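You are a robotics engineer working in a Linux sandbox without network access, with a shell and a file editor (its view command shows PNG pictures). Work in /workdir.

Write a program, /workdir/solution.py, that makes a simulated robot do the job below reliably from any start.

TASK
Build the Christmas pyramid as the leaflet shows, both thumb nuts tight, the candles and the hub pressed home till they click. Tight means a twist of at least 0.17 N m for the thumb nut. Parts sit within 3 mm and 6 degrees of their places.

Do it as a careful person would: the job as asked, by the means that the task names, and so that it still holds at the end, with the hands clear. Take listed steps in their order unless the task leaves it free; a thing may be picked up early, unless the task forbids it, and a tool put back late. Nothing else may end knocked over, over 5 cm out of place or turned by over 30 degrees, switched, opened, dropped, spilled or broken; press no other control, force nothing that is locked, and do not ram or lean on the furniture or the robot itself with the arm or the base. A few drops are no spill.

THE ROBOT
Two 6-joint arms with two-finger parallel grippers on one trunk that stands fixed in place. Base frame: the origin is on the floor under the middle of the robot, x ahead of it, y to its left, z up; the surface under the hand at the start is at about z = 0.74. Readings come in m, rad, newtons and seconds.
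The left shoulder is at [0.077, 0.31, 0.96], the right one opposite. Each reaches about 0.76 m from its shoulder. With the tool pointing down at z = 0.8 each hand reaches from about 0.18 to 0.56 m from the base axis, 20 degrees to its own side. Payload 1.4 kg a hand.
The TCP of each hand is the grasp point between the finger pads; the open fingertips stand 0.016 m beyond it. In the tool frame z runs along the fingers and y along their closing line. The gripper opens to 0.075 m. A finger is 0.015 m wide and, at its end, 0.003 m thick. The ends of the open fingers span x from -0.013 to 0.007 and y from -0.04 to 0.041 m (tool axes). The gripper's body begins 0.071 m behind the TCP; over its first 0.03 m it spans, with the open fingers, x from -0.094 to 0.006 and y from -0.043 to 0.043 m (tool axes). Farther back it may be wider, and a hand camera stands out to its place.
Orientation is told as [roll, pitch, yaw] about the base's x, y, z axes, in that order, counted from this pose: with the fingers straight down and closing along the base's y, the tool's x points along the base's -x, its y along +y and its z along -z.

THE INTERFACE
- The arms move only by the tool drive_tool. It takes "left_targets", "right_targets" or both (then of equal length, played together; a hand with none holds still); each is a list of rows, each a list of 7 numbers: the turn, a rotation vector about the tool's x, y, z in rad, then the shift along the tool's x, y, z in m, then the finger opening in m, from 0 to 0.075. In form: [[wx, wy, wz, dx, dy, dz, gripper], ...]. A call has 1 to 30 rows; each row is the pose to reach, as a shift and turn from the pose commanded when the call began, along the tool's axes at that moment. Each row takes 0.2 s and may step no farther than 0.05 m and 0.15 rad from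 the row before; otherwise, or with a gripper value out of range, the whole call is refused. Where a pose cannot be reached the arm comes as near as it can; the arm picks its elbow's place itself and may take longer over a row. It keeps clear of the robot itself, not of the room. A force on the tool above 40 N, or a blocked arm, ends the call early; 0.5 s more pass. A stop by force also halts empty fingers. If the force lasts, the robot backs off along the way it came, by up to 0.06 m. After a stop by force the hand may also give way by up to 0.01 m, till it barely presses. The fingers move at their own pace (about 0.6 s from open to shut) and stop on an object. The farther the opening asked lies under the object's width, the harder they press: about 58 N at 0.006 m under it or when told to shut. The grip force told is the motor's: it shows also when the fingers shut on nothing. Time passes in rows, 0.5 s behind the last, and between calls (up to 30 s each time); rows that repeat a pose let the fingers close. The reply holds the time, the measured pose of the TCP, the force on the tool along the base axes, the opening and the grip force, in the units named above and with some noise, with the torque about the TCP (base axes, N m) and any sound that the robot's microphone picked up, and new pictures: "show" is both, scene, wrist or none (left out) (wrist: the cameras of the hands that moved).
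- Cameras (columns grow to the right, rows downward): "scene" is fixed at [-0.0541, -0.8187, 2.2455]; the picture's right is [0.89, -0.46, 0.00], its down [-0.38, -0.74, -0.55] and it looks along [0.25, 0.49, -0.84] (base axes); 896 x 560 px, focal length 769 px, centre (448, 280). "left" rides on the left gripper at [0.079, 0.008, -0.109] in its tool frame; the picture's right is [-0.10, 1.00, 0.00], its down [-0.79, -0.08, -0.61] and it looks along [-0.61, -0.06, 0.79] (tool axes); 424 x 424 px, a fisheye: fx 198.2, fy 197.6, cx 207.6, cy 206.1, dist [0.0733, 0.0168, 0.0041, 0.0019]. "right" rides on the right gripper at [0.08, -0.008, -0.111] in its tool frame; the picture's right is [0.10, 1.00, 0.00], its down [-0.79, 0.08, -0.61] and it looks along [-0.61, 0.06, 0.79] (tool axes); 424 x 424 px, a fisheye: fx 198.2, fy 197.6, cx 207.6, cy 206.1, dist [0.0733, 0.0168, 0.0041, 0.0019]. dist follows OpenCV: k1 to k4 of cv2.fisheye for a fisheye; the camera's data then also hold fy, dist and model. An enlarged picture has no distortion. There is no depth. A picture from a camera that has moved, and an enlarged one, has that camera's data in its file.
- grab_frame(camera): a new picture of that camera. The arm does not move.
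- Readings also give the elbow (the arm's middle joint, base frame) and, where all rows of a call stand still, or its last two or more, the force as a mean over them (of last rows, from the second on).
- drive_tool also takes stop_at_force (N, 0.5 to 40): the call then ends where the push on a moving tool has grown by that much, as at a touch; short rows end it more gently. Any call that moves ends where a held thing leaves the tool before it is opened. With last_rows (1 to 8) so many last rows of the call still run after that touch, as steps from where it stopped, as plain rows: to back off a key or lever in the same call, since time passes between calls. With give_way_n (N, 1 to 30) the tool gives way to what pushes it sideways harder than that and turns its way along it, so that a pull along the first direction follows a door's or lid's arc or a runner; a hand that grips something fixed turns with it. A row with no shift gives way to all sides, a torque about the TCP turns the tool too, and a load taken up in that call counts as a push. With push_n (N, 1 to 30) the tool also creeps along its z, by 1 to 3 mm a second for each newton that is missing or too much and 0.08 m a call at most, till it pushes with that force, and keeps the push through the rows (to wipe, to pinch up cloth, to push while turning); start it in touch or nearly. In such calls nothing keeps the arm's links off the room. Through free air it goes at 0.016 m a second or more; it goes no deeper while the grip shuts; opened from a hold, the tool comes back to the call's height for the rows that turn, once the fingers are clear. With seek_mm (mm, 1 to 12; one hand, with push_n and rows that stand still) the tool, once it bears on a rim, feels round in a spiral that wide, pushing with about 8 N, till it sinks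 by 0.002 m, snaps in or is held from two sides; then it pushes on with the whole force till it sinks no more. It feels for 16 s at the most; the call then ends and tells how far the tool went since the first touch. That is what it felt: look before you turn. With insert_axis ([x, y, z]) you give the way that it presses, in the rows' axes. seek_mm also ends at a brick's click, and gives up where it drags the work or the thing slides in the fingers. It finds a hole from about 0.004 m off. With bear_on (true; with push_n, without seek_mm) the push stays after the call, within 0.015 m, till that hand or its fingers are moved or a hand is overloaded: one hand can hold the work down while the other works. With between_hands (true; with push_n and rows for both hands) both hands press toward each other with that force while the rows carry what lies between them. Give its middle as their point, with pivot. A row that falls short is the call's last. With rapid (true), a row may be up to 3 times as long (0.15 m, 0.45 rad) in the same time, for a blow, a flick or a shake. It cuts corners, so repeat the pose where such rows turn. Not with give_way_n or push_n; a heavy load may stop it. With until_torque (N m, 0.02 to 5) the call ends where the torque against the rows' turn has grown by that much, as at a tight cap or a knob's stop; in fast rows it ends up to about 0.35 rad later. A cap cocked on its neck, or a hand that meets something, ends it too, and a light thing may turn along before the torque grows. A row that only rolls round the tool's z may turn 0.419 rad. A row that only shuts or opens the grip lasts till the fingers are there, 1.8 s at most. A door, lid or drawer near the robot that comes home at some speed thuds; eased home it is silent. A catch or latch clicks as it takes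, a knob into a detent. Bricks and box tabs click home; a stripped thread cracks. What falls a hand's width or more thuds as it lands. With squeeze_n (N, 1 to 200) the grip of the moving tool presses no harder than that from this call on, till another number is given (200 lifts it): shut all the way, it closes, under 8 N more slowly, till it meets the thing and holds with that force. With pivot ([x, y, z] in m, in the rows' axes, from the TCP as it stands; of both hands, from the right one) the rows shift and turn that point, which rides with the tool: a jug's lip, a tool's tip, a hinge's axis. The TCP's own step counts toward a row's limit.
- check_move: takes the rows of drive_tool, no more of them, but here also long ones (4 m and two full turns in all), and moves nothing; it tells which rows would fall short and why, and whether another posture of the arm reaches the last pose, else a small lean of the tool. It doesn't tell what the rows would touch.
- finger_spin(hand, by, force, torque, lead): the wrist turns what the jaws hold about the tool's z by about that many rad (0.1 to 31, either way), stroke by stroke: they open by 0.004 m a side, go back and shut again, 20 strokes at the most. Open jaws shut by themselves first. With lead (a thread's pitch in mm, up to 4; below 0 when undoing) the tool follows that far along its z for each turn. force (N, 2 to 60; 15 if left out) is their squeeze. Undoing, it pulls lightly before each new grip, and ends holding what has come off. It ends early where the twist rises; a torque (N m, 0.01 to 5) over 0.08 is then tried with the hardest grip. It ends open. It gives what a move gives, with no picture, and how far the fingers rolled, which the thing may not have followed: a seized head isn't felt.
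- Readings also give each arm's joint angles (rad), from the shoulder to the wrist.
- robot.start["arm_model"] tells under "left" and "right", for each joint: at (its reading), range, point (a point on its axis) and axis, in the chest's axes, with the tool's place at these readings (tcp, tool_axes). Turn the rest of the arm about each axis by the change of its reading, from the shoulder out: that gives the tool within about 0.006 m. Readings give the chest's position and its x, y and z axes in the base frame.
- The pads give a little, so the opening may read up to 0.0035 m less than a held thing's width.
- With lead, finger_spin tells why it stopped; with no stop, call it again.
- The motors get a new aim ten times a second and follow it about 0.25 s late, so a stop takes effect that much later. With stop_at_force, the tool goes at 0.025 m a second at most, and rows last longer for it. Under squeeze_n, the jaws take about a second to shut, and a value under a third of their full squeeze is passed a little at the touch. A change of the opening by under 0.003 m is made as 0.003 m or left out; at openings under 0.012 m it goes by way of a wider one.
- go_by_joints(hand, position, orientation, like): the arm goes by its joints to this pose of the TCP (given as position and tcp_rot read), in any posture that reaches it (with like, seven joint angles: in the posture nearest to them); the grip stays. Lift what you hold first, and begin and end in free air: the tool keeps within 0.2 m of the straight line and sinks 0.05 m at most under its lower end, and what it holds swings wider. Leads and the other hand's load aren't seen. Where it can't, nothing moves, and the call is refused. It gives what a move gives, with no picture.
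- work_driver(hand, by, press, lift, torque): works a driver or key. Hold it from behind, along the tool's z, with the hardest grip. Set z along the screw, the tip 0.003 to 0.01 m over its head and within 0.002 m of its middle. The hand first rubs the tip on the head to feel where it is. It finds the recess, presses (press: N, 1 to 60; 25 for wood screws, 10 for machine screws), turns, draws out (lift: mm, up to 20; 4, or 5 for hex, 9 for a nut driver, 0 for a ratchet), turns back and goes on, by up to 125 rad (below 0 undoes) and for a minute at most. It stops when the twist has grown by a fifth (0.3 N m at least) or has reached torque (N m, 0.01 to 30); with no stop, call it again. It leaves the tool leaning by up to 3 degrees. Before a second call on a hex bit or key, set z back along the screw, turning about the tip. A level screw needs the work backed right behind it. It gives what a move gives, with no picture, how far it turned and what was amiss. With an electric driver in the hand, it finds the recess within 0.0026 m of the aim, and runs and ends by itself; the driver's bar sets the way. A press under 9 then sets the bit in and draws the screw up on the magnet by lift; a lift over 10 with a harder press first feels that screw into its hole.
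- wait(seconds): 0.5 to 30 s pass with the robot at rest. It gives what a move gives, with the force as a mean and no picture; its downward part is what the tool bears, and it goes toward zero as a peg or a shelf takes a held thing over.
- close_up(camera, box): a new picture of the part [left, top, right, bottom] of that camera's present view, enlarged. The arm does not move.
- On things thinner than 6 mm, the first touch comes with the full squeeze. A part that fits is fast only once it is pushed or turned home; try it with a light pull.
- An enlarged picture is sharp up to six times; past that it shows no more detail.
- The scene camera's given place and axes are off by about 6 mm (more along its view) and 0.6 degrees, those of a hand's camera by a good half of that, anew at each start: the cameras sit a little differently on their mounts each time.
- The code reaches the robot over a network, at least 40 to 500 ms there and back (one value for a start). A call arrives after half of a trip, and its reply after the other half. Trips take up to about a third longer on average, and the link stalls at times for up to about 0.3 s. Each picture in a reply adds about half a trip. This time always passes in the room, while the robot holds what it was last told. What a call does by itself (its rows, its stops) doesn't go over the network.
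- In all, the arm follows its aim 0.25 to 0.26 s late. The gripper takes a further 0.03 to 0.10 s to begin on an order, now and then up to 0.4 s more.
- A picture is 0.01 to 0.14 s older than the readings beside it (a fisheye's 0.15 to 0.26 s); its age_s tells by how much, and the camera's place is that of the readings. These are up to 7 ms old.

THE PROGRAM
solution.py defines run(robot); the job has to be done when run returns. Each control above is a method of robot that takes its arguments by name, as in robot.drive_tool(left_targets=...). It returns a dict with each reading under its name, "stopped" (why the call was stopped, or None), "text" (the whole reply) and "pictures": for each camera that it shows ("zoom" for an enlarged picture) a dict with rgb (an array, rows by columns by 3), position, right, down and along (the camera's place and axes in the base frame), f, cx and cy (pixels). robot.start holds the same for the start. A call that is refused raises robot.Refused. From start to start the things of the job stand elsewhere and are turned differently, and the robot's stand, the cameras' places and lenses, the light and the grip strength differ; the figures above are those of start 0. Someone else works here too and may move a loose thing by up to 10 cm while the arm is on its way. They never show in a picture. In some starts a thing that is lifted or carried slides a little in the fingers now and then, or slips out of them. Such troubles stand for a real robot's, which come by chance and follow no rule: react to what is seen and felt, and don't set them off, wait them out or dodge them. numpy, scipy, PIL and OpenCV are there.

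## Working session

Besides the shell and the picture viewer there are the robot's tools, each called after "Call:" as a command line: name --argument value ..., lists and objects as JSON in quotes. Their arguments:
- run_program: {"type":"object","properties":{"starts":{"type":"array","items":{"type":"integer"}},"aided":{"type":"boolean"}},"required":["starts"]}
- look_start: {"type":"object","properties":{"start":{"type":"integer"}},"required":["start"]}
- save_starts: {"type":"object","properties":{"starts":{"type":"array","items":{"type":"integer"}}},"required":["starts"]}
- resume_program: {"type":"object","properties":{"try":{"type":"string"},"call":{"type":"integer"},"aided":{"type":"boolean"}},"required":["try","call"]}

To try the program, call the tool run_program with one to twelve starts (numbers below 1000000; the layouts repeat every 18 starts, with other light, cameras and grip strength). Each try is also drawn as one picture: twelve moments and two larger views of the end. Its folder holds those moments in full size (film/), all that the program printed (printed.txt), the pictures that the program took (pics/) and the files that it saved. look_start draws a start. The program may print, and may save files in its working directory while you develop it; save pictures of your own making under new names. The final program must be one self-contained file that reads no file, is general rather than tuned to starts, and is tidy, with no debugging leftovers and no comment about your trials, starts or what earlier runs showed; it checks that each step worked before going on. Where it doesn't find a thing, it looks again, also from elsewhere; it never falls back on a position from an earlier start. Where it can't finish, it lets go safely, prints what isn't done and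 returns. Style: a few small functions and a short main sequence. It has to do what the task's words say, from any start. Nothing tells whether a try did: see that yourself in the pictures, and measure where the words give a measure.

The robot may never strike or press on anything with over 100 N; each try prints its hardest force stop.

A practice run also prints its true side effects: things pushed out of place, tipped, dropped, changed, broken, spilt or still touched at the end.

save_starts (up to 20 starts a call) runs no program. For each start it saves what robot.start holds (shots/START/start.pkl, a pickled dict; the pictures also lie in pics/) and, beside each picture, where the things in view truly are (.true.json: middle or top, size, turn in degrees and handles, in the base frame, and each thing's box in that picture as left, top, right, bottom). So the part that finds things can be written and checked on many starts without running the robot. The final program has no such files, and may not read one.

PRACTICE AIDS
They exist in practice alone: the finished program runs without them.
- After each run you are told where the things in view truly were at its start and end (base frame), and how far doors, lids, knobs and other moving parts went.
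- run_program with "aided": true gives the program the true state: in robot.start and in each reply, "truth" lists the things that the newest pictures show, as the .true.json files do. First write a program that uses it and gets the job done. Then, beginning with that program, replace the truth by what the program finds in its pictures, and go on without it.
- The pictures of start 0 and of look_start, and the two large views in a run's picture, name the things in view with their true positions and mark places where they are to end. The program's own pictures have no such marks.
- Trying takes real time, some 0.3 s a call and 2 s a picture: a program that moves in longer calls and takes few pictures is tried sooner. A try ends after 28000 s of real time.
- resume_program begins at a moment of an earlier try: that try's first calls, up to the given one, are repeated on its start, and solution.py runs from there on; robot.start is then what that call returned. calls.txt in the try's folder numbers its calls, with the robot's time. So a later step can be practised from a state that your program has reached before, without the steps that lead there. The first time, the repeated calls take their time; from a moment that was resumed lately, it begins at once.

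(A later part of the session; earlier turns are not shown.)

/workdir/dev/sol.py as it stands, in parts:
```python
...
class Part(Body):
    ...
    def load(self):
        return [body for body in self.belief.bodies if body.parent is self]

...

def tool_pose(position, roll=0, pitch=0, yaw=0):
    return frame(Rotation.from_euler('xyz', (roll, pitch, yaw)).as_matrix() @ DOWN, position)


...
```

Call:
run_program --starts '[117,118,119,120,121,122,123,124,125,126,127,128]'

```text
start 117: the program ran to its end; ended at 1578 s after 1045 calls; force stops 0; side effects: none; picture: runs/039_start117/film.png
truly, at the start (base frame, m): pyramid base middle [0.478, 0.098, 0.802], turned 94.0 degrees; turntable middle [0.535, 0.355, 0.813], turned -90.0 degrees; column middle [0.497, 0.25, 0.789], turned -90.0 degrees; column middle [0.563, 0.25, 0.789], turned -90.0 degrees; cross bar middle [0.367, 0.43, 0.758], turned 73.0 degrees; vane middle [0.349, -0.116, 0.762], turned -91.0 degrees; vane middle [0.329, -0.305, 0.751], turned 14.0 degrees; vane middle [0.417, -0.117, 0.762], turned -91.0 degrees; vane middle [0.415, -0.219, 0.762], turned -91.0 degrees; vane middle [0.485, -0.119, 0.762], turned -91.0 degrees; vane middle [0.483, -0.221, 0.762], turned -91.0 degrees; thumb nut middle [0.577, -0.116, 0.768], turned 141.0 degrees; battery candle middle [0.425, 0.35, 0.776], turned -90.0 degrees; thumb nut middle [0.558, -0.157, 0.768], turned -91.0 degrees; battery candle middle [0.425, 0.27, 0.776], turned -90.0 degrees; vane hub middle [0.553, -0.228, 0.781], turned -91.0 degrees
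truly, at the end (base frame, m): pyramid base middle [0.351, 0.028, 0.802], turned 72.0 degrees; turntable middle [0.351, 0.028, 0.825], turned -71.0 degrees; column middle [0.371, 0.086, 0.799], turned -113.0 degrees; column middle [0.332, -0.031, 0.799], turned -114.0 degrees; cross bar middle [0.351, 0.028, 0.847], turned -108.0 degrees; vane middle [0.412, 0.032, 0.903], turned 4.0 degrees; vane middle [0.385, -0.023, 0.903], turned -56.0 degrees; vane middle [0.378, 0.082, 0.903], turned 64.0 degrees; vane middle [0.291, 0.024, 0.903], turned -176.0 degrees; vane middle [0.317, 0.078, 0.903], turned 124.0 degrees; vane middle [0.325, -0.027, 0.903], turned -116.0 degrees; thumb nut middle [0.332, -0.031, 0.864], turned -64.0 degrees; battery candle middle [0.41, 0.008, 0.791], turned -53.0 degrees; thumb nut middle [0.371, 0.086, 0.864], turned 77.0 degrees; battery candle middle [0.293, 0.047, 0.791], turned 131.0 degrees; vane hub middle [0.351, 0.028, 0.905], turned 64.0 degrees
Setback: the nut is not seen where it should be.
The pyramid is built.

start 118: the program ran to its end; ended at 1527 s after 880 calls; force stops 0; side effects: none; picture: runs/039_start118/film.png
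truly, at the start (base frame, m): pyramid base middle [0.403, 0.032, 0.802], turned -3.0 degrees; turntable middle [0.531, 0.304, 0.813], turned -92.0 degrees; column middle [0.49, 0.2, 0.789], turned -92.0 degrees; column middle [0.556, 0.199, 0.789], turned -92.0 degrees; cross bar middle [0.332, 0.231, 0.761], turned -108.0 degrees; vane middle [0.355, -0.153, 0.762], turned -90.0 degrees; vane middle [0.364, -0.275, 0.762], turned -89.0 degrees; vane middle [0.43, -0.171, 0.762], turned -89.0 degrees; vane middle [0.432, -0.273, 0.762], turned -89.0 degrees; vane middle [0.497, -0.169, 0.762], turned -89.0 degrees; vane middle [0.5, -0.271, 0.762], turned -89.0 degrees; thumb nut middle [0.587, -0.117, 0.768], turned -67.0 degrees; battery candle middle [0.421, 0.302, 0.776], turned -92.0 degrees; thumb nut middle [0.596, -0.17, 0.768], turned -53.0 degrees; battery candle middle [0.419, 0.222, 0.776], turned -92.0 degrees; vane hub middle [0.574, -0.313, 0.781], turned -144.0 degrees
truly, at the end (base frame, m): pyramid base middle [0.357, 0.032, 0.802], turned 72.0 degrees; turntable middle [0.357, 0.032, 0.825], turned 91.0 degrees; column middle [0.376, 0.091, 0.799], turned -116.0 degrees; column middle [0.338, -0.027, 0.799], turned -113.0 degrees; cross bar middle [0.356, 0.033, 0.847], turned -108.0 degrees; vane middle [0.313, 0.074, 0.903], turned 136.0 degrees; vane middle [0.342, -0.027, 0.903], turned -104.0 degrees; vane middle [0.371, 0.09, 0.903], turned 76.0 degrees; vane middle [0.401, -0.01, 0.903], turned -44.0 degrees; vane middle [0.415, 0.048, 0.903], turned 16.0 degrees; vane middle [0.299, 0.015, 0.903], turned -164.0 degrees; thumb nut middle [0.338, -0.027, 0.864], turned 79.0 degrees; battery candle middle [0.416, 0.012, 0.791], turned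 -143.0 degrees; thumb nut middle [0.376, 0.091, 0.864], turned 125.0 degrees; battery candle middle [0.298, 0.051, 0.791], turned 132.0 degrees; vane hub middle [0.357, 0.032, 0.905], turned 136.0 degrees
The pyramid is built.

start 119: the program ran to its end; ended at 1381 s after 881 calls; force stops 0; side effects: none; picture: runs/039_start119/film.png
truly, at the start (base frame, m): pyramid base middle [0.52, -0.014, 0.802], turned 86.0 degrees; turntable middle [0.469, 0.341, 0.808], turned -84.0 degrees; column middle [0.497, 0.15, 0.789], turned -90.0 degrees; column middle [0.563, 0.15, 0.789], turned -90.0 degrees; cross bar middle [0.386, 0.193, 0.761], turned -87.0 degrees; vane middle [0.372, -0.217, 0.762], turned -96.0 degrees; vane middle [0.333, -0.336, 0.762], turned -36.0 degrees; vane middle [0.44, -0.224, 0.762], turned -96.0 degrees; vane middle [0.429, -0.325, 0.762], turned -96.0 degrees; vane middle [0.507, -0.231, 0.762], turned -96.0 degrees; vane middle [0.497, -0.332, 0.762], turned -96.0 degrees; thumb nut middle [0.581, -0.153, 0.753], turned 171.0 degrees; battery candle middle [0.425, 0.25, 0.776], turned -90.0 degrees; thumb nut middle [0.563, -0.286, 0.768], turned 20.0 degrees; battery candle middle [0.425, 0.17, 0.776], turned -90.0 degrees; vane hub middle [0.586, -0.357, 0.781], turned 38.0 degrees
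truly, at the end (base frame, m): pyramid base middle [0.357, -0.025, 0.802], turned 68.0 degrees; turntable middle [0.357, -0.025, 0.825], turned 37.0 degrees; column middle [0.38, 0.032, 0.799], turned -135.0 degrees; column middle [0.335, -0.083, 0.799], turned -121.0 degrees; cross bar middle [0.357, -0.025, 0.847], turned -111.0 degrees; vane middle [0.381, 0.03, 0.903], turned 67.0 degrees; vane middle [0.417, -0.018, 0.903], turned 7.0 degrees; vane middle [0.321, 0.023, 0.903], turned 127.0 degrees; vane middle [0.393, -0.074, 0.903], turned -53.0 degrees; vane middle [0.297, -0.032, 0.903], turned -173.0 degrees; vane middle [0.333, -0.081, 0.903], turned -114.0 degrees; thumb nut middle [0.38, 0.032, 0.864], turned 157.0 degrees; battery candle middle [0.415, -0.048, 0.791], turned -146.0 degrees; thumb nut middle [0.334, -0.083, 0.864], turned -165.0 degrees; battery candle middle [0.3, -0.002, 0.791], turned -172.0 degrees; vane hub middle [0.357, -0.025, 0.905], turned 7.0 degrees
The pyramid is built.

start 120: the program ran to its end; ended at 1538 s after 903 calls; force stops 0; side effects: none; picture: runs/039_start120/film.png
truly, at the start (base frame, m): pyramid base middle [0.449, -0.071, 0.802], turned 16.0 degrees; turntable middle [0.519, 0.295, 0.807], turned 89.0 degrees; column middle [0.547, 0.1, 0.789], turned -90.0 degrees; column middle [0.613, 0.1, 0.789], turned -90.0 degrees; cross bar middle [0.416, 0.26, 0.761], turned -89.0 degrees; vane middle [0.4, -0.222, 0.762], turned -15.0 degrees; vane middle [0.411, -0.35, 0.762], turned -93.0 degrees; vane middle [0.483, -0.251, 0.762], turned -93.0 degrees; vane middle [0.479, -0.353, 0.762], turned -93.0 degrees; vane middle [0.551, -0.254, 0.762], turned -93.0 degrees;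 vane middle [0.547, -0.356, 0.762], turned -93.0 degrees; thumb nut middle [0.635, -0.21, 0.768], turned -175.0 degrees; battery candle middle [0.475, 0.2, 0.776], turned -90.0 degrees; thumb nut middle [0.64, -0.27, 0.768], turned 71.0 degrees; battery candle middle [0.475, 0.12, 0.776], turned -90.0 degrees; vane hub middle [0.623, -0.4, 0.781], turned -118.0 degrees
truly, at the end (base frame, m): pyramid base middle [0.407, -0.042, 0.802], turned 68.0 degrees; turntable middle [0.407, -0.042, 0.825], turned -122.0 degrees; column middle [0.431, 0.015, 0.799], turned -131.0 degrees; column middle [0.384, -0.1, 0.799], turned -124.0 degrees; cross bar middle [0.407, -0.043, 0.847], turned -112.0 degrees; vane middle [0.449, -0.086, 0.903], turned -47.0 degrees; vane middle [0.466, -0.028, 0.903], turned 13.0 degrees; vane middle [0.365, 0.002, 0.903], turned 133.0 degrees; vane middle [0.39, -0.1, 0.903], turned -107.0 degrees; vane middle [0.424, 0.016, 0.903], turned 73.0 degrees; vane middle [0.348, -0.056, 0.903], turned -167.0 degrees; thumb nut middle [0.43, 0.015, 0.864], turned -27.0 degrees; battery candle middle [0.465, -0.065, 0.791], turned -122.0 degrees; thumb nut middle [0.384, -0.1, 0.864], turned -130.0 degrees; battery candle middle [0.35, -0.019, 0.791], turned -155.0 degrees; vane hub middle [0.407, -0.042, 0.905], turned 133.0 degrees
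The pyramid is built.

start 121: the program ran to its end; ended at 1809 s after 941 calls; force stops 0; side effects: none; picture: runs/039_start121/film.png
truly, at the start (base frame, m): pyramid base middle [0.436, -0.073, 0.802], turned -82.0 degrees; turntable middle [0.463, 0.201, 0.813], turned -89.0 degrees; column middle [0.427, 0.095, 0.789], turned -89.0 degrees; column middle [0.493, 0.096, 0.789], turned -89.0 degrees; cross bar middle [0.315, 0.253, 0.761], turned -178.0 degrees; vane middle [0.232, -0.234, 0.751], turned -100.0 degrees; vane middle [0.269, -0.35, 0.754], turned -4.0 degrees; vane middle [0.367, -0.27, 0.762], turned -90.0 degrees; vane middle [0.367, -0.372, 0.762], turned -90.0 degrees; vane middle [0.435, -0.27, 0.762], turned -90.0 degrees; vane middle [0.435, -0.372, 0.762], turned -90.0 degrees; thumb nut middle [0.488, -0.153, 0.752], turned -1.0 degrees; battery candle middle [0.353, 0.194, 0.776], turned -89.0 degrees; thumb nut middle [0.508, -0.307, 0.768], turned -90.0 degrees; battery candle middle [0.354, 0.114, 0.776], turned -89.0 degrees; vane hub middle [0.519, -0.417, 0.781], turned 70.0 degrees
truly, at the end (base frame, m): pyramid base middle [0.335, -0.058, 0.802], turned -110.0 degrees; turntable middle [0.335, -0.058, 0.825], turned 60.0 degrees; column middle [0.356, 0.001, 0.799], turned -130.0 degrees; column middle [0.313, -0.116, 0.799], turned -161.0 degrees; cross bar middle [0.335, -0.057, 0.847], turned 70.0 degrees; vane middle [0.395, -0.058, 0.903], turned -1.0 degrees; vane middle [0.364, -0.11, 0.903], turned -60.0 degrees; vane middle [0.274, -0.057, 0.903], turned 180.0 degrees; vane middle [0.305, -0.005, 0.903], turned 120.0 degrees; vane middle [0.365, -0.005, 0.903], turned 60.0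 degrees; vane middle [0.304, -0.11, 0.903], turned -121.0 degrees; thumb nut middle [0.313, -0.116, 0.864], turned -49.0 degrees; battery candle middle [0.393, -0.079, 0.791], turned -127.0 degrees; battery candle middle [0.277, -0.036, 0.791], turned -152.0 degrees; vane hub middle [0.335, -0.058, 0.905], turned 0.0 degrees; parts board middle [0.405, -0.32, 0.748], turned -90.0 degrees
The pyramid is built.

start 122: the program ran to its end; ended at 1618 s after 940 calls; force stops 0; side effects: none; picture: runs/039_start122/film.png
truly, at the start (base frame, m): pyramid base middle [0.491, 0.032, 0.802], turned -10.0 degrees; turntable middle [0.61, 0.392, 0.807], turned -119.0 degrees; column middle [0.547, 0.2, 0.789], turned -90.0 degrees; column middle [0.613, 0.2, 0.789], turned -90.0 degrees; cross bar middle [0.392, 0.244, 0.761], turned -122.0 degrees; vane middle [0.398, -0.148, 0.762], turned -97.0 degrees; vane middle [0.386, -0.25, 0.762], turned -97.0 degrees; vane middle [0.465, -0.156, 0.762], turned -97.0 degrees; vane middle [0.453, -0.257, 0.762], turned -97.0 degrees; vane middle [0.533, -0.164, 0.762], turned -97.0 degrees; vane middle [0.521, -0.265, 0.762], turned -97.0 degrees; thumb nut middle [0.685, -0.155, 0.752], turned -7.0 degrees; battery candle middle [0.475, 0.3, 0.776], turned -90.0 degrees; thumb nut middle [0.596, -0.172, 0.768], turned -163.0 degrees; battery candle middle [0.475, 0.22, 0.776], turned -90.0 degrees; vane hub middle [0.642, -0.32, 0.775], turned 6.0 degrees
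truly, at the end (base frame, m): pyramid base middle [0.402, 0.003, 0.802], turned -105.0 degrees; turntable middle [0.402, 0.003, 0.825], turned 65.0 degrees; column middle [0.418, 0.062, 0.799], turned -115.0 degrees; column middle [0.386, -0.057, 0.799], turned -109.0 degrees; cross bar middle [0.402, 0.004, 0.847], turned 75.0 degrees; vane middle [0.356, 0.042, 0.903], turned 140.0 degrees; vane middle [0.449, -0.036, 0.903], turned -40.0 degrees; vane middle [0.413, 0.062, 0.903], turned 80.0 degrees; vane middle [0.392, -0.057, 0.903], turned -100.0 degrees; vane middle [0.459, 0.023, 0.903], turned 20.0 degrees; vane middle [0.345, -0.018, 0.903], turned -160.0 degrees; thumb nut middle [0.418, 0.063, 0.864], turned 149.0 degrees; battery candle middle [0.462, -0.013, 0.791], turned -139.0 degrees; thumb nut middle [0.386, -0.057, 0.864], turned -26.0 degrees; battery candle middle [0.342, 0.018, 0.791], turned 73.0 degrees; vane hub middle [0.402, 0.003, 0.905], turned 20.0 degrees
The pyramid is built.

start 123: the program ran to its end; ended at 1590 s after 1045 calls; force stops 0; side effects: none; picture: runs/039_start123/film.png
truly, at the start (base frame, m): pyramid base middle [0.501, 0.07, 0.802], turned -21.0 degrees; turntable middle [0.535, 0.355, 0.813], turned -90.0 degrees; column middle [0.497, 0.25, 0.789], turned -90.0 degrees; column middle [0.563, 0.25, 0.789], turned -90.0 degrees; cross bar middle [0.334, 0.354, 0.761], turned -84.0 degrees; vane middle [0.337, -0.074, 0.762], turned -123.0 degrees; vane middle [0.349, -0.222, 0.762], turned -90.0 degrees; vane middle [0.417, -0.12, 0.762], turned -90.0 degrees; vane middle [0.417, -0.222, 0.762], turned -90.0 degrees; vane middle [0.485, -0.12, 0.762], turned -90.0 degrees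; vane middle [0.485, -0.222, 0.762], turned -90.0 degrees; thumb nut middle [0.589, -0.289, 0.753], turned -32.0 degrees; battery candle middle [0.425, 0.35, 0.776], turned -90.0 degrees; thumb nut middle [0.637, -0.148, 0.752], turned 14.0 degrees; battery candle middle [0.425, 0.27, 0.776], turned -90.0 degrees; vane hub middle [0.555, -0.228, 0.781], turned -90.0 degrees
truly, at the end (base frame, m): pyramid base middle [0.355, 0.061, 0.802], turned -108.0 degrees; turntable middle [0.355, 0.061, 0.825], turned 93.0 degrees; column middle [0.374, 0.12, 0.799], turned 178.0 degrees; column middle [0.336, 0.003, 0.799], turned -137.0 degrees; cross bar middle [0.354, 0.062, 0.847], turned -108.0 degrees; vane middle [0.4, 0.021, 0.903], turned -42.0 degrees; vane middle [0.412, 0.08, 0.903], turned 18.0 degrees; vane middle [0.31, 0.102, 0.903], turned 138.0 degrees; vane middle [0.343, 0.002, 0.903], turned -102.0 degrees; vane middle [0.367, 0.121, 0.903], turned 78.0 degrees; vane middle [0.297, 0.043, 0.903], turned -162.0 degrees; battery candle middle [0.414, 0.042, 0.791], turned -60.0 degrees; thumb nut middle [0.336, 0.002, 0.864], turned 169.0 degrees; battery candle middle [0.296, 0.08, 0.791], turned 128.0 degrees; vane hub middle [0.355, 0.061, 0.905], turned -162.0 degrees; parts board middle [0.455, 0.31, 0.748], turned -90.0 degrees
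Setback: the bar is not seen where it should be.
Setback: the nut is not seen where it should be.
The pyramid is built.

start 124: the program ran to its end; ended at 1713 s after 881 calls; force stops 0; side effects: none; picture: runs/039_start124/film.png
truly, at the start (base frame, m): pyramid base middle [0.49, 0.089, 0.802], turned -177.0 degrees; turntable middle [0.585, 0.405, 0.813], turned -90.0 degrees; column middle [0.547, 0.3, 0.789], turned -90.0 degrees; column middle [0.613, 0.3, 0.789], turned -90.0 degrees; cross bar middle [0.4, 0.424, 0.761], turned -67.0 degrees; vane middle [0.381, -0.099, 0.762], turned -87.0 degrees; vane middle [0.386, -0.201, 0.762], turned -87.0 degrees; vane middle [0.449, -0.095, 0.762], turned -87.0 degrees; vane middle [0.454, -0.197, 0.762], turned -87.0 degrees; vane middle [0.517, -0.092, 0.762], turned -87.0 degrees; vane middle [0.522, -0.194, 0.762], turned -87.0 degrees; thumb nut middle [0.679, -0.063, 0.753], turned 72.0 degrees; battery candle middle [0.475, 0.4, 0.776], turned -90.0 degrees; thumb nut middle [0.612, -0.128, 0.768], turned 74.0 degrees; battery candle middle [0.475, 0.32, 0.776], turned -90.0 degrees; vane hub middle [0.627, -0.226, 0.781], turned -140.0 degrees
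truly, at the end (base frame, m): pyramid base middle [0.399, 0.052, 0.802], turned -106.0 degrees; turntable middle [0.399, 0.052, 0.825], turned 87.0 degrees; column middle [0.417, 0.111, 0.799], turned -137.0 degrees; column middle [0.382, -0.008, 0.799], turned -133.0 degrees; cross bar middle [0.399, 0.053, 0.847], turned 74.0 degrees; vane middle [0.359, 0.097, 0.903], turned 132.0 degrees; vane middle [0.439, 0.007, 0.903], turned -48.0 degrees; vane middle [0.418, 0.109, 0.903], turned 72.0 degrees; vane middle [0.38, -0.006, 0.903], turned -108.0 degrees; vane middle [0.458, 0.064, 0.903], turned 12.0 degrees; vane middle [0.34, 0.04, 0.903], turned -168.0 degrees; thumb nut middle [0.417, 0.112, 0.864], turned 138.0 degrees; battery candle middle [0.459, 0.035, 0.791], turned -159.0 degrees; thumb nut middle [0.382, -0.007, 0.864], turned -121.0 degrees; battery candle middle [0.34, 0.07, 0.791], turned 90.0 degrees; vane hub middle [0.399, 0.052, 0.905], turned 132.0 degrees
The pyramid is built.

start 125: the program ran to its end; ended at 1557 s after 950 calls; force stops 0; side effects: none; picture: runs/039_start125/film.png
truly, at the start (base frame, m): pyramid base middle [0.454, 0.009, 0.802], turned 112.0 degrees; turntable middle [0.509, 0.395, 0.807], turned 73.0 degrees; column middle [0.467, 0.201, 0.789], turned -89.0 degrees; column middle [0.533, 0.202, 0.789], turned -89.0 degrees; cross bar middle [0.321, 0.259, 0.761], turned -89.0 degrees; vane middle [0.302, -0.186, 0.762], turned -90.0 degrees; vane middle [0.303, -0.288, 0.762], turned -90.0 degrees; vane middle [0.37, -0.185, 0.762], turned -90.0 degrees; vane middle [0.371, -0.287, 0.762], turned -90.0 degrees; vane middle [0.438, -0.185, 0.762], turned -90.0 degrees; vane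 middle [0.439, -0.287, 0.762], turned -90.0 degrees; thumb nut middle [0.585, -0.102, 0.753], turned 133.0 degrees; battery candle middle [0.394, 0.3, 0.776], turned -89.0 degrees; thumb nut middle [0.498, -0.179, 0.768], turned 165.0 degrees; battery candle middle [0.395, 0.22, 0.776], turned -89.0 degrees; vane hub middle [0.564, -0.311, 0.776], turned -11.0 degrees
truly, at the end (base frame, m): pyramid base middle [0.372, -0.009, 0.802], turned 75.0 degrees; turntable middle [0.372, -0.009, 0.825], turned 174.0 degrees; column middle [0.388, 0.051, 0.799], turned -131.0 degrees; column middle [0.355, -0.068, 0.799], turned -115.0 degrees; cross bar middle [0.371, -0.008, 0.847], turned 75.0 degrees; vane middle [0.323, 0.027, 0.903], turned 143.0 degrees; vane middle [0.316, -0.033, 0.903], turned -157.0 degrees; vane middle [0.379, 0.051, 0.903], turned 83.0 degrees; vane middle [0.365, -0.069, 0.903], turned -97.0 degrees; vane middle [0.427, 0.015, 0.903], turned 23.0 degrees; vane middle [0.42, -0.045, 0.903], turned -37.0 degrees; battery candle middle [0.432, -0.025, 0.791], turned -141.0 degrees; thumb nut middle [0.355, -0.068, 0.864], turned 176.0 degrees; battery candle middle [0.312, 0.008, 0.791], turned 108.0 degrees; vane hub middle [0.372, -0.009, 0.905], turned -97.0 degrees; parts board middle [0.405, -0.235, 0.748], turned -90.0 degrees
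The pyramid is built.

start 126: the program ran to its end; ended at 1508 s after 848 calls; force stops 0; side effects: none; picture: runs/039_start126/film.png
truly, at the start (base frame, m): pyramid base middle [0.41, 0.026, 0.802], turned -72.0 degrees; turntable middle [0.487, 0.307, 0.813], turned -88.0 degrees; column middle [0.452, 0.201, 0.789], turned -88.0 degrees; column middle [0.518, 0.203, 0.789], turned -88.0 degrees; cross bar middle [0.34, 0.38, 0.757], turned 150.0 degrees; vane middle [0.312, -0.223, 0.762], turned -84.0 degrees; vane middle [0.323, -0.325, 0.762], turned -84.0 degrees; vane middle [0.38, -0.216, 0.762], turned -84.0 degrees; vane middle [0.39, -0.318, 0.762], turned -84.0 degrees; vane middle [0.474, -0.17, 0.762], turned -99.0 degrees; vane middle [0.458, -0.311, 0.762], turned -84.0 degrees; thumb nut middle [0.54, -0.233, 0.768], turned -49.0 degrees; battery candle middle [0.378, 0.299, 0.776], turned -88.0 degrees; thumb nut middle [0.62, -0.136, 0.752], turned 39.0 degrees; battery candle middle [0.38, 0.219, 0.776], turned -88.0 degrees; vane hub middle [0.528, -0.309, 0.781], turned -84.0 degrees
truly, at the end (base frame, m): pyramid base middle [0.353, -0.014, 0.802], turned -108.0 degrees; turntable middle [0.353, -0.015, 0.825], turned -104.0 degrees; column middle [0.373, 0.044, 0.799], turned -129.0 degrees; column middle [0.334, -0.074, 0.799], turned -128.0 degrees; cross bar middle [0.354, -0.015, 0.847], turned 72.0 degrees; vane middle [0.396, -0.057, 0.903], turned -44.0 degrees; vane middle [0.411, 0.002, 0.903], turned 16.0 degrees; vane middle [0.367, 0.044, 0.903], turned 76.0 degrees; vane middle [0.339, -0.073, 0.903], turned -104.0 degrees; vane middle [0.295, -0.031, 0.903], turned -164.0 degrees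; thumb nut middle [0.372, 0.044, 0.864], turned 134.0 degrees; battery candle middle [0.412, -0.034, 0.791], turned -151.0 degrees; thumb nut middle [0.334, -0.073, 0.864], turned 86.0 degrees; battery candle middle [0.294, 0.005, 0.791], turned 96.0 degrees; vane hub middle [0.353, -0.015, 0.905], turned 16.0 degrees; parts board middle [0.408, 0.26, 0.748], turned -88.0 degrees
The pyramid is built.

start 127: the program ran to its end; ended at 1579 s after 923 calls; force stops 0; side effects: none; picture: runs/039_start127/film.png
truly, at the start (base frame, m): pyramid base middle [0.529, 0.034, 0.802], turned -25.0 degrees; turntable middle [0.551, 0.395, 0.806], turned -36.0 degrees; column middle [0.513, 0.199, 0.789], turned -91.0 degrees; column middle [0.579, 0.198, 0.789], turned -91.0 degrees; cross bar middle [0.355, 0.276, 0.761], turned -68.0 degrees; vane middle [0.349, -0.17, 0.762], turned -90.0 degrees; vane middle [0.607, -0.171, 0.75], turned 81.0 degrees; vane middle [0.417, -0.17, 0.762], turned -90.0 degrees; vane middle [0.417, -0.272, 0.762], turned -90.0 degrees; vane middle [0.476, -0.133, 0.762], turned -76.0 degrees; vane middle [0.485, -0.272, 0.762], turned -90.0 degrees; thumb nut middle [0.353, -0.261, 0.768], turned -106.0 degrees; battery candle middle [0.443, 0.3, 0.776], turned -91.0 degrees; thumb nut middle [0.547, -0.172, 0.768], turned -2.0 degrees; battery candle middle [0.441, 0.22, 0.776], turned -91.0 degrees; vane hub middle [0.583, -0.309, 0.781], turned -121.0 degrees
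truly, at the end (base frame, m): pyramid base middle [0.35, 0.012, 0.802], turned -102.0 degrees; turntable middle [0.35, 0.012, 0.825], turned 11.0 degrees; column middle [0.362, 0.072, 0.799], turned -125.0 degrees; column middle [0.338, -0.049, 0.799], turned -121.0 degrees; cross bar middle [0.35, 0.011, 0.847], turned -102.0 degrees; vane middle [0.377, -0.042, 0.903], turned -64.0 degrees; vane middle [0.316, -0.038, 0.903], turned -124.0 degrees; vane middle [0.384, 0.062, 0.903], turned 56.0 degrees; vane middle [0.29, 0.017, 0.903], turned 176.0 degrees; vane middle [0.41, 0.008, 0.903], turned -4.0 degrees; vane middle [0.324, 0.067, 0.903], turned 116.0 degrees; thumb nut middle [0.337, -0.049, 0.864], turned 150.0 degrees; battery candle middle [0.411, 0.0, 0.791], turned -126.0 degrees; thumb nut middle [0.362, 0.073, 0.864], turned 154.0 degrees; battery candle middle [0.289, 0.025, 0.791], turned 126.0 degrees; vane hub middle [0.35, 0.012, 0.905], turned 56.0 degrees
The pyramid is built.

start 128: the program ran to its end; ended at 1531 s after 938 calls; force stops 0; side effects: none; picture: runs/039_start128/film.png
truly, at the start (base frame, m): pyramid base middle [0.443, 0.043, 0.802], turned 10.0 degrees; turntable middle [0.467, 0.394, 0.807], turned 151.0 degrees; column middle [0.497, 0.2, 0.789], turned -90.0 degrees; column middle [0.563, 0.2, 0.789], turned -90.0 degrees; cross bar middle [0.331, 0.296, 0.761], turned 73.0 degrees; vane middle [0.318, -0.081, 0.751], turned -167.0 degrees; vane middle [0.349, -0.272, 0.762], turned -90.0 degrees; vane middle [0.417, -0.17, 0.762], turned -90.0 degrees; vane middle [0.417, -0.272, 0.762], turned -90.0 degrees; vane middle [0.485, -0.17, 0.762], turned -90.0 degrees; vane middle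 [0.485, -0.272, 0.762], turned -90.0 degrees; thumb nut middle [0.584, -0.035, 0.753], turned -2.0 degrees; battery candle middle [0.425, 0.3, 0.776], turned -90.0 degrees; thumb nut middle [0.591, -0.209, 0.768], turned -73.0 degrees; battery candle middle [0.425, 0.22, 0.776], turned -90.0 degrees; vane hub middle [0.612, -0.308, 0.775], turned 115.0 degrees
truly, at the end (base frame, m): pyramid base middle [0.351, 0.03, 0.802], turned 71.0 degrees; turntable middle [0.351, 0.03, 0.825], turned 75.0 degrees; column middle [0.37, 0.089, 0.799], turned -116.0 degrees; column middle [0.332, -0.029, 0.799], turned -115.0 degrees; cross bar middle [0.35, 0.031, 0.847], turned -109.0 degrees; vane middle [0.382, -0.022, 0.903], turned -59.0 degrees; vane middle [0.32, 0.082, 0.903], turned 121.0 degrees; vane middle [0.411, 0.031, 0.903], turned 1.0 degrees; vane middle [0.29, 0.03, 0.903], turned -179.0 degrees; vane middle [0.38, 0.083, 0.903], turned 61.0 degrees; vane middle [0.321, -0.023, 0.903], turned -119.0 degrees; thumb nut middle [0.331, -0.029, 0.864], turned 137.0 degrees; battery candle middle [0.41, 0.01, 0.791], turned -34.0 degrees; thumb nut middle [0.371, 0.089, 0.864], turned 109.0 degrees; battery candle middle [0.292, 0.05, 0.791], turned 130.0 degrees; vane hub middle [0.351, 0.03, 0.905], turned -59.0 degrees
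The pyramid is built.
```

```bash
cd /workdir/runs; ls 039_start121 039_start121/film; ls 039_start121/pics | tail -4; cat 039_start121/printed.txt; tail -3 039_start121/calls.txt | cut -c1-200
```

```text
039_start121:
calls.txt
film
film.png
pics
printed.txt
solution.py

039_start121/film:
00_0s.png
01_50s.png
02_87s.png
03_191s.png
04_308s.png
05_434s.png
06_664s.png
07_863s.png
08_1064s.png
09_1315s.png
10_1542s.png
11_1809s.png
997_zoom.json
997_zoom.png
998_zoom.json
998_zoom.png
The pyramid is built.
939 1803.3 s close_up
940 1803.8 s close_up
941 1809.3 s drive_tool
```

View /workdir/runs/039_start121/film.png

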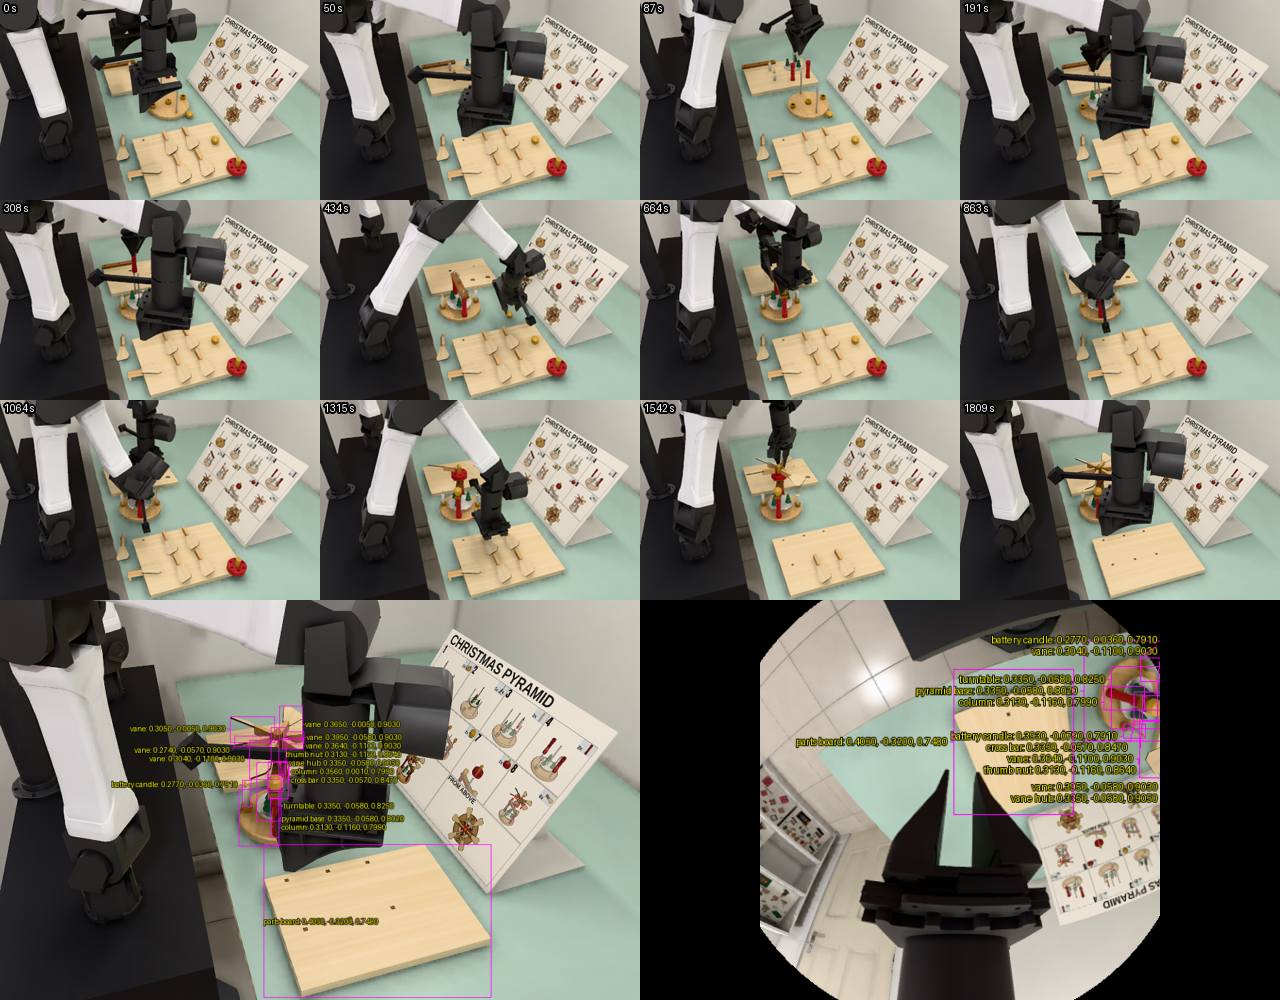

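```bash
cd /workdir/runs; cat > /tmp/endviews.py <<'EOF'
import sys,glob,json,os,re
import numpy as np, cv2
# for each run: of the last 36 pictures, the zooms that show the pyramid's middle most centrally
def num(f): return int(os.path.basename(f).split('_')[0])
rows=[]
for spec in sys.argv[2:]:
    run,x,y=spec.split(',');p=np.array([float(x),float(y),0.86])
    files=sorted(glob.glob(f'/workdir/runs/{run}/pics/*.png'),key=num)[-36:]
    c=[]
    for f in files:
        j=json.load(open(f[:-3]+'json'))
        if 'zoom' not in f: continue
        d=p-np.array(j['position']);z=d@j['along']
        if z<=0: continue
        im=cv2.imread(f);u=j['cx']+j['f']*(d@j['right'])/z;v=j['cy']+j['f']*(d@j['down'])/z
        c.append((np.hypot(u-im.shape[1]/2,v-im.shape[0]/2)/im.shape[0],f,j['position'][1]>float(y)))
    c.sort()
    pick=[k for k in c if k[2]][:2]+[k for k in c if not k[2]][:2]
    ims=[cv2.resize(cv2.imread(k[1]),(400,400),interpolation=cv2.INTER_AREA) for k in pick]
    ims+= [ims[0]*0]*(4-len(ims))
    r=np.hstack(ims);cv2.putText(r,run,(5,20),0,0.6,(0,0,255),2);rows.append(r)
cv2.imwrite(sys.argv[1],np.vstack(rows))
EOF
python3 /tmp/endviews.py /tmp/end039.png 039_start121,0.335,-0.058 039_start123,0.355,0.061 039_start125,0.372,-0.009 039_start126,0.353,-0.015
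```

```text
(no output)
```

View /tmp/end039.png

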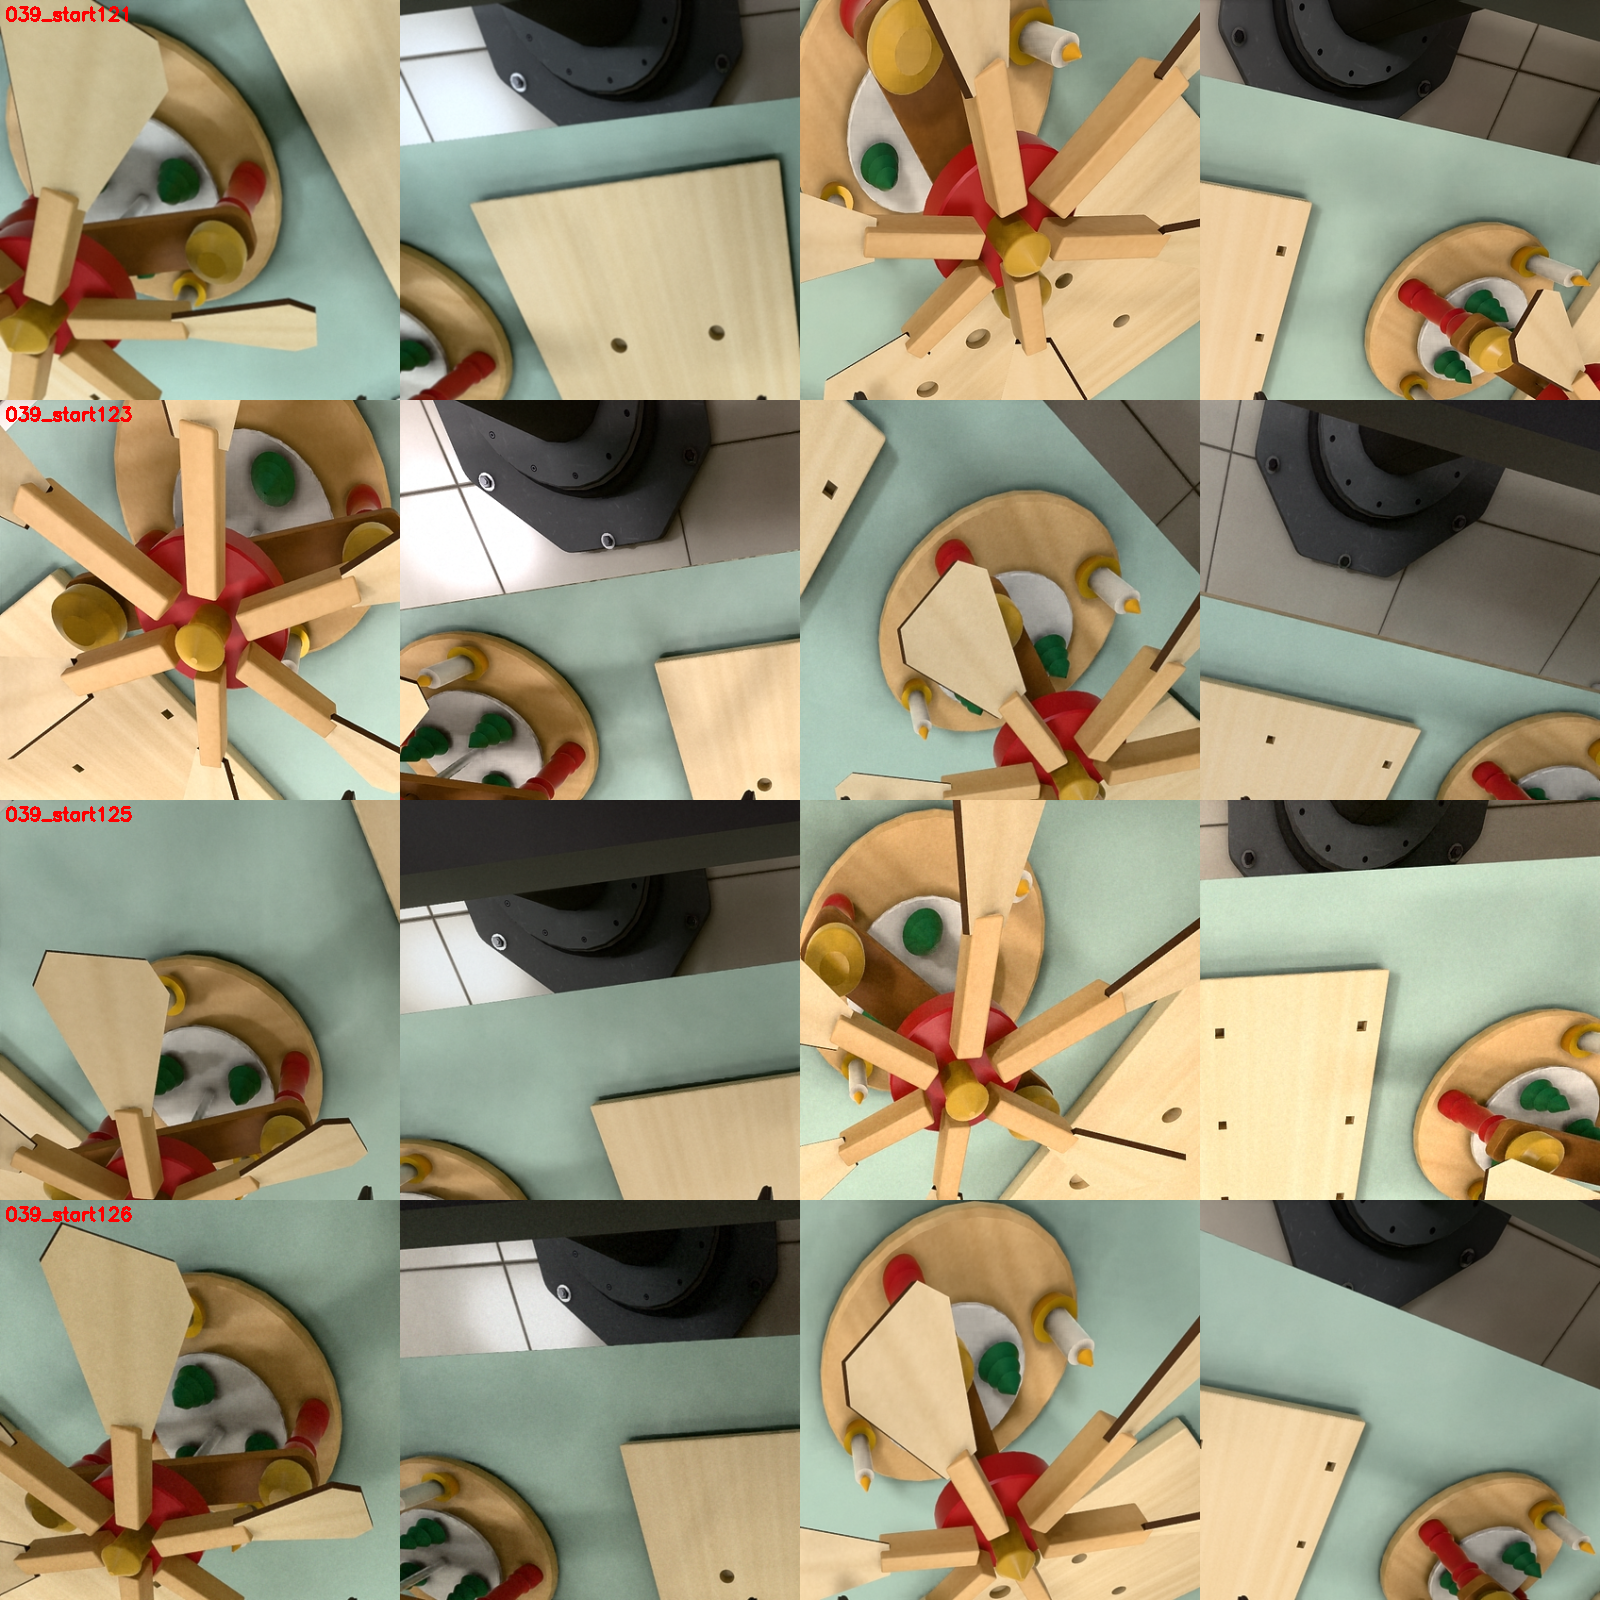

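```bash
cd /workdir/runs; cat > /tmp/setb.py <<'EOF'
import sys,glob,os
import numpy as np, cv2
def num(f): return int(os.path.basename(f).split('_')[0])
run=sys.argv[1]
files=sorted(glob.glob(f'/workdir/runs/{run}/pics/*.png'),key=num)
kinds=[os.path.basename(f).split('_')[1][0] for f in files]
s=''.join(kinds)
import re
# a stock-taking begins with the finger views: lzlzrzrz
print(run,len(files),[(m.start(),num(files[m.start()])) for m in re.finditer('lzlzrzrz',s)])
EOF
for r in 117 123; do python3 /tmp/setb.py 039_start$r; done
```

```text
039_start117 344 [(3, 8), (128, 467), (300, 1038)]
039_start123 369 [(3, 8), (99, 241), (178, 541), (325, 1039)]
```

```bash
cd /workdir/runs; python3 - <<'EOF'
import glob,os,cv2,numpy as np
def num(f): return int(os.path.basename(f).split('_')[0])
rows=[]
for run,k in (('039_start117',128),('039_start123',99),('039_start123',178)):
    files=sorted(glob.glob(f'/workdir/runs/{run}/pics/*.png'),key=num)[k-6:k]
    ims=[]
    for f in files:
        im=cv2.resize(cv2.imread(f),(280,280),interpolation=cv2.INTER_AREA);cv2.putText(im,run[-3:]+' '+os.path.basename(f)[:-4],(4,16),0,0.5,(0,0,255),2);ims.append(im)
    rows.append(np.hstack(ims))
cv2.imwrite('/tmp/setb039.png',np.vstack(rows))
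EOF
```

```text
(no output)
```

View /tmp/setb039.png

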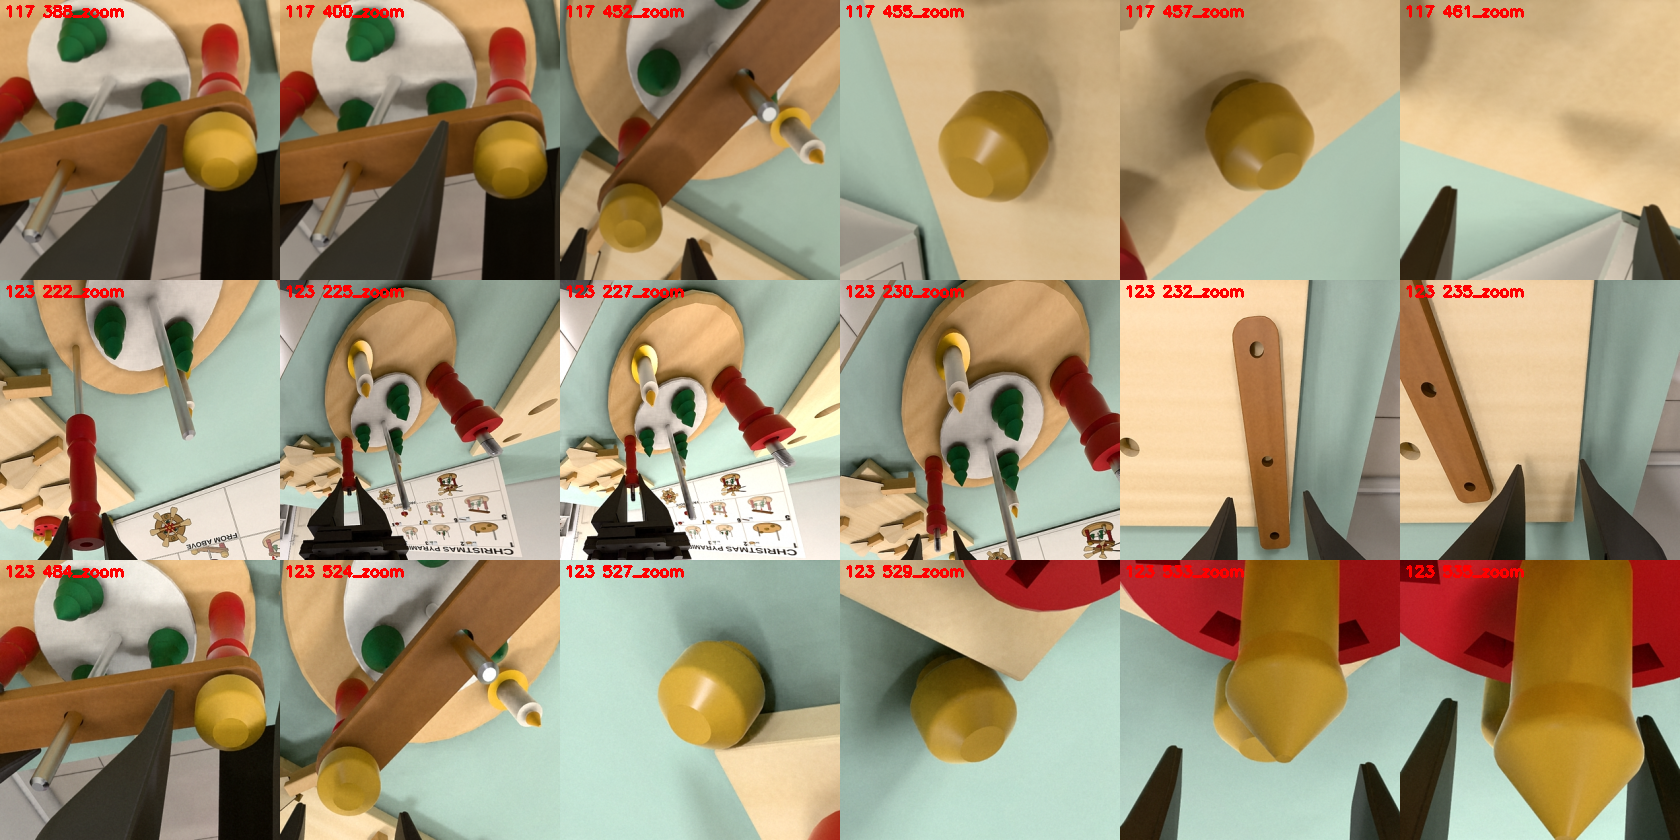

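```bash
cd /workdir
cmp solution.py dev/final_039.py
```

```text
(no output)
```

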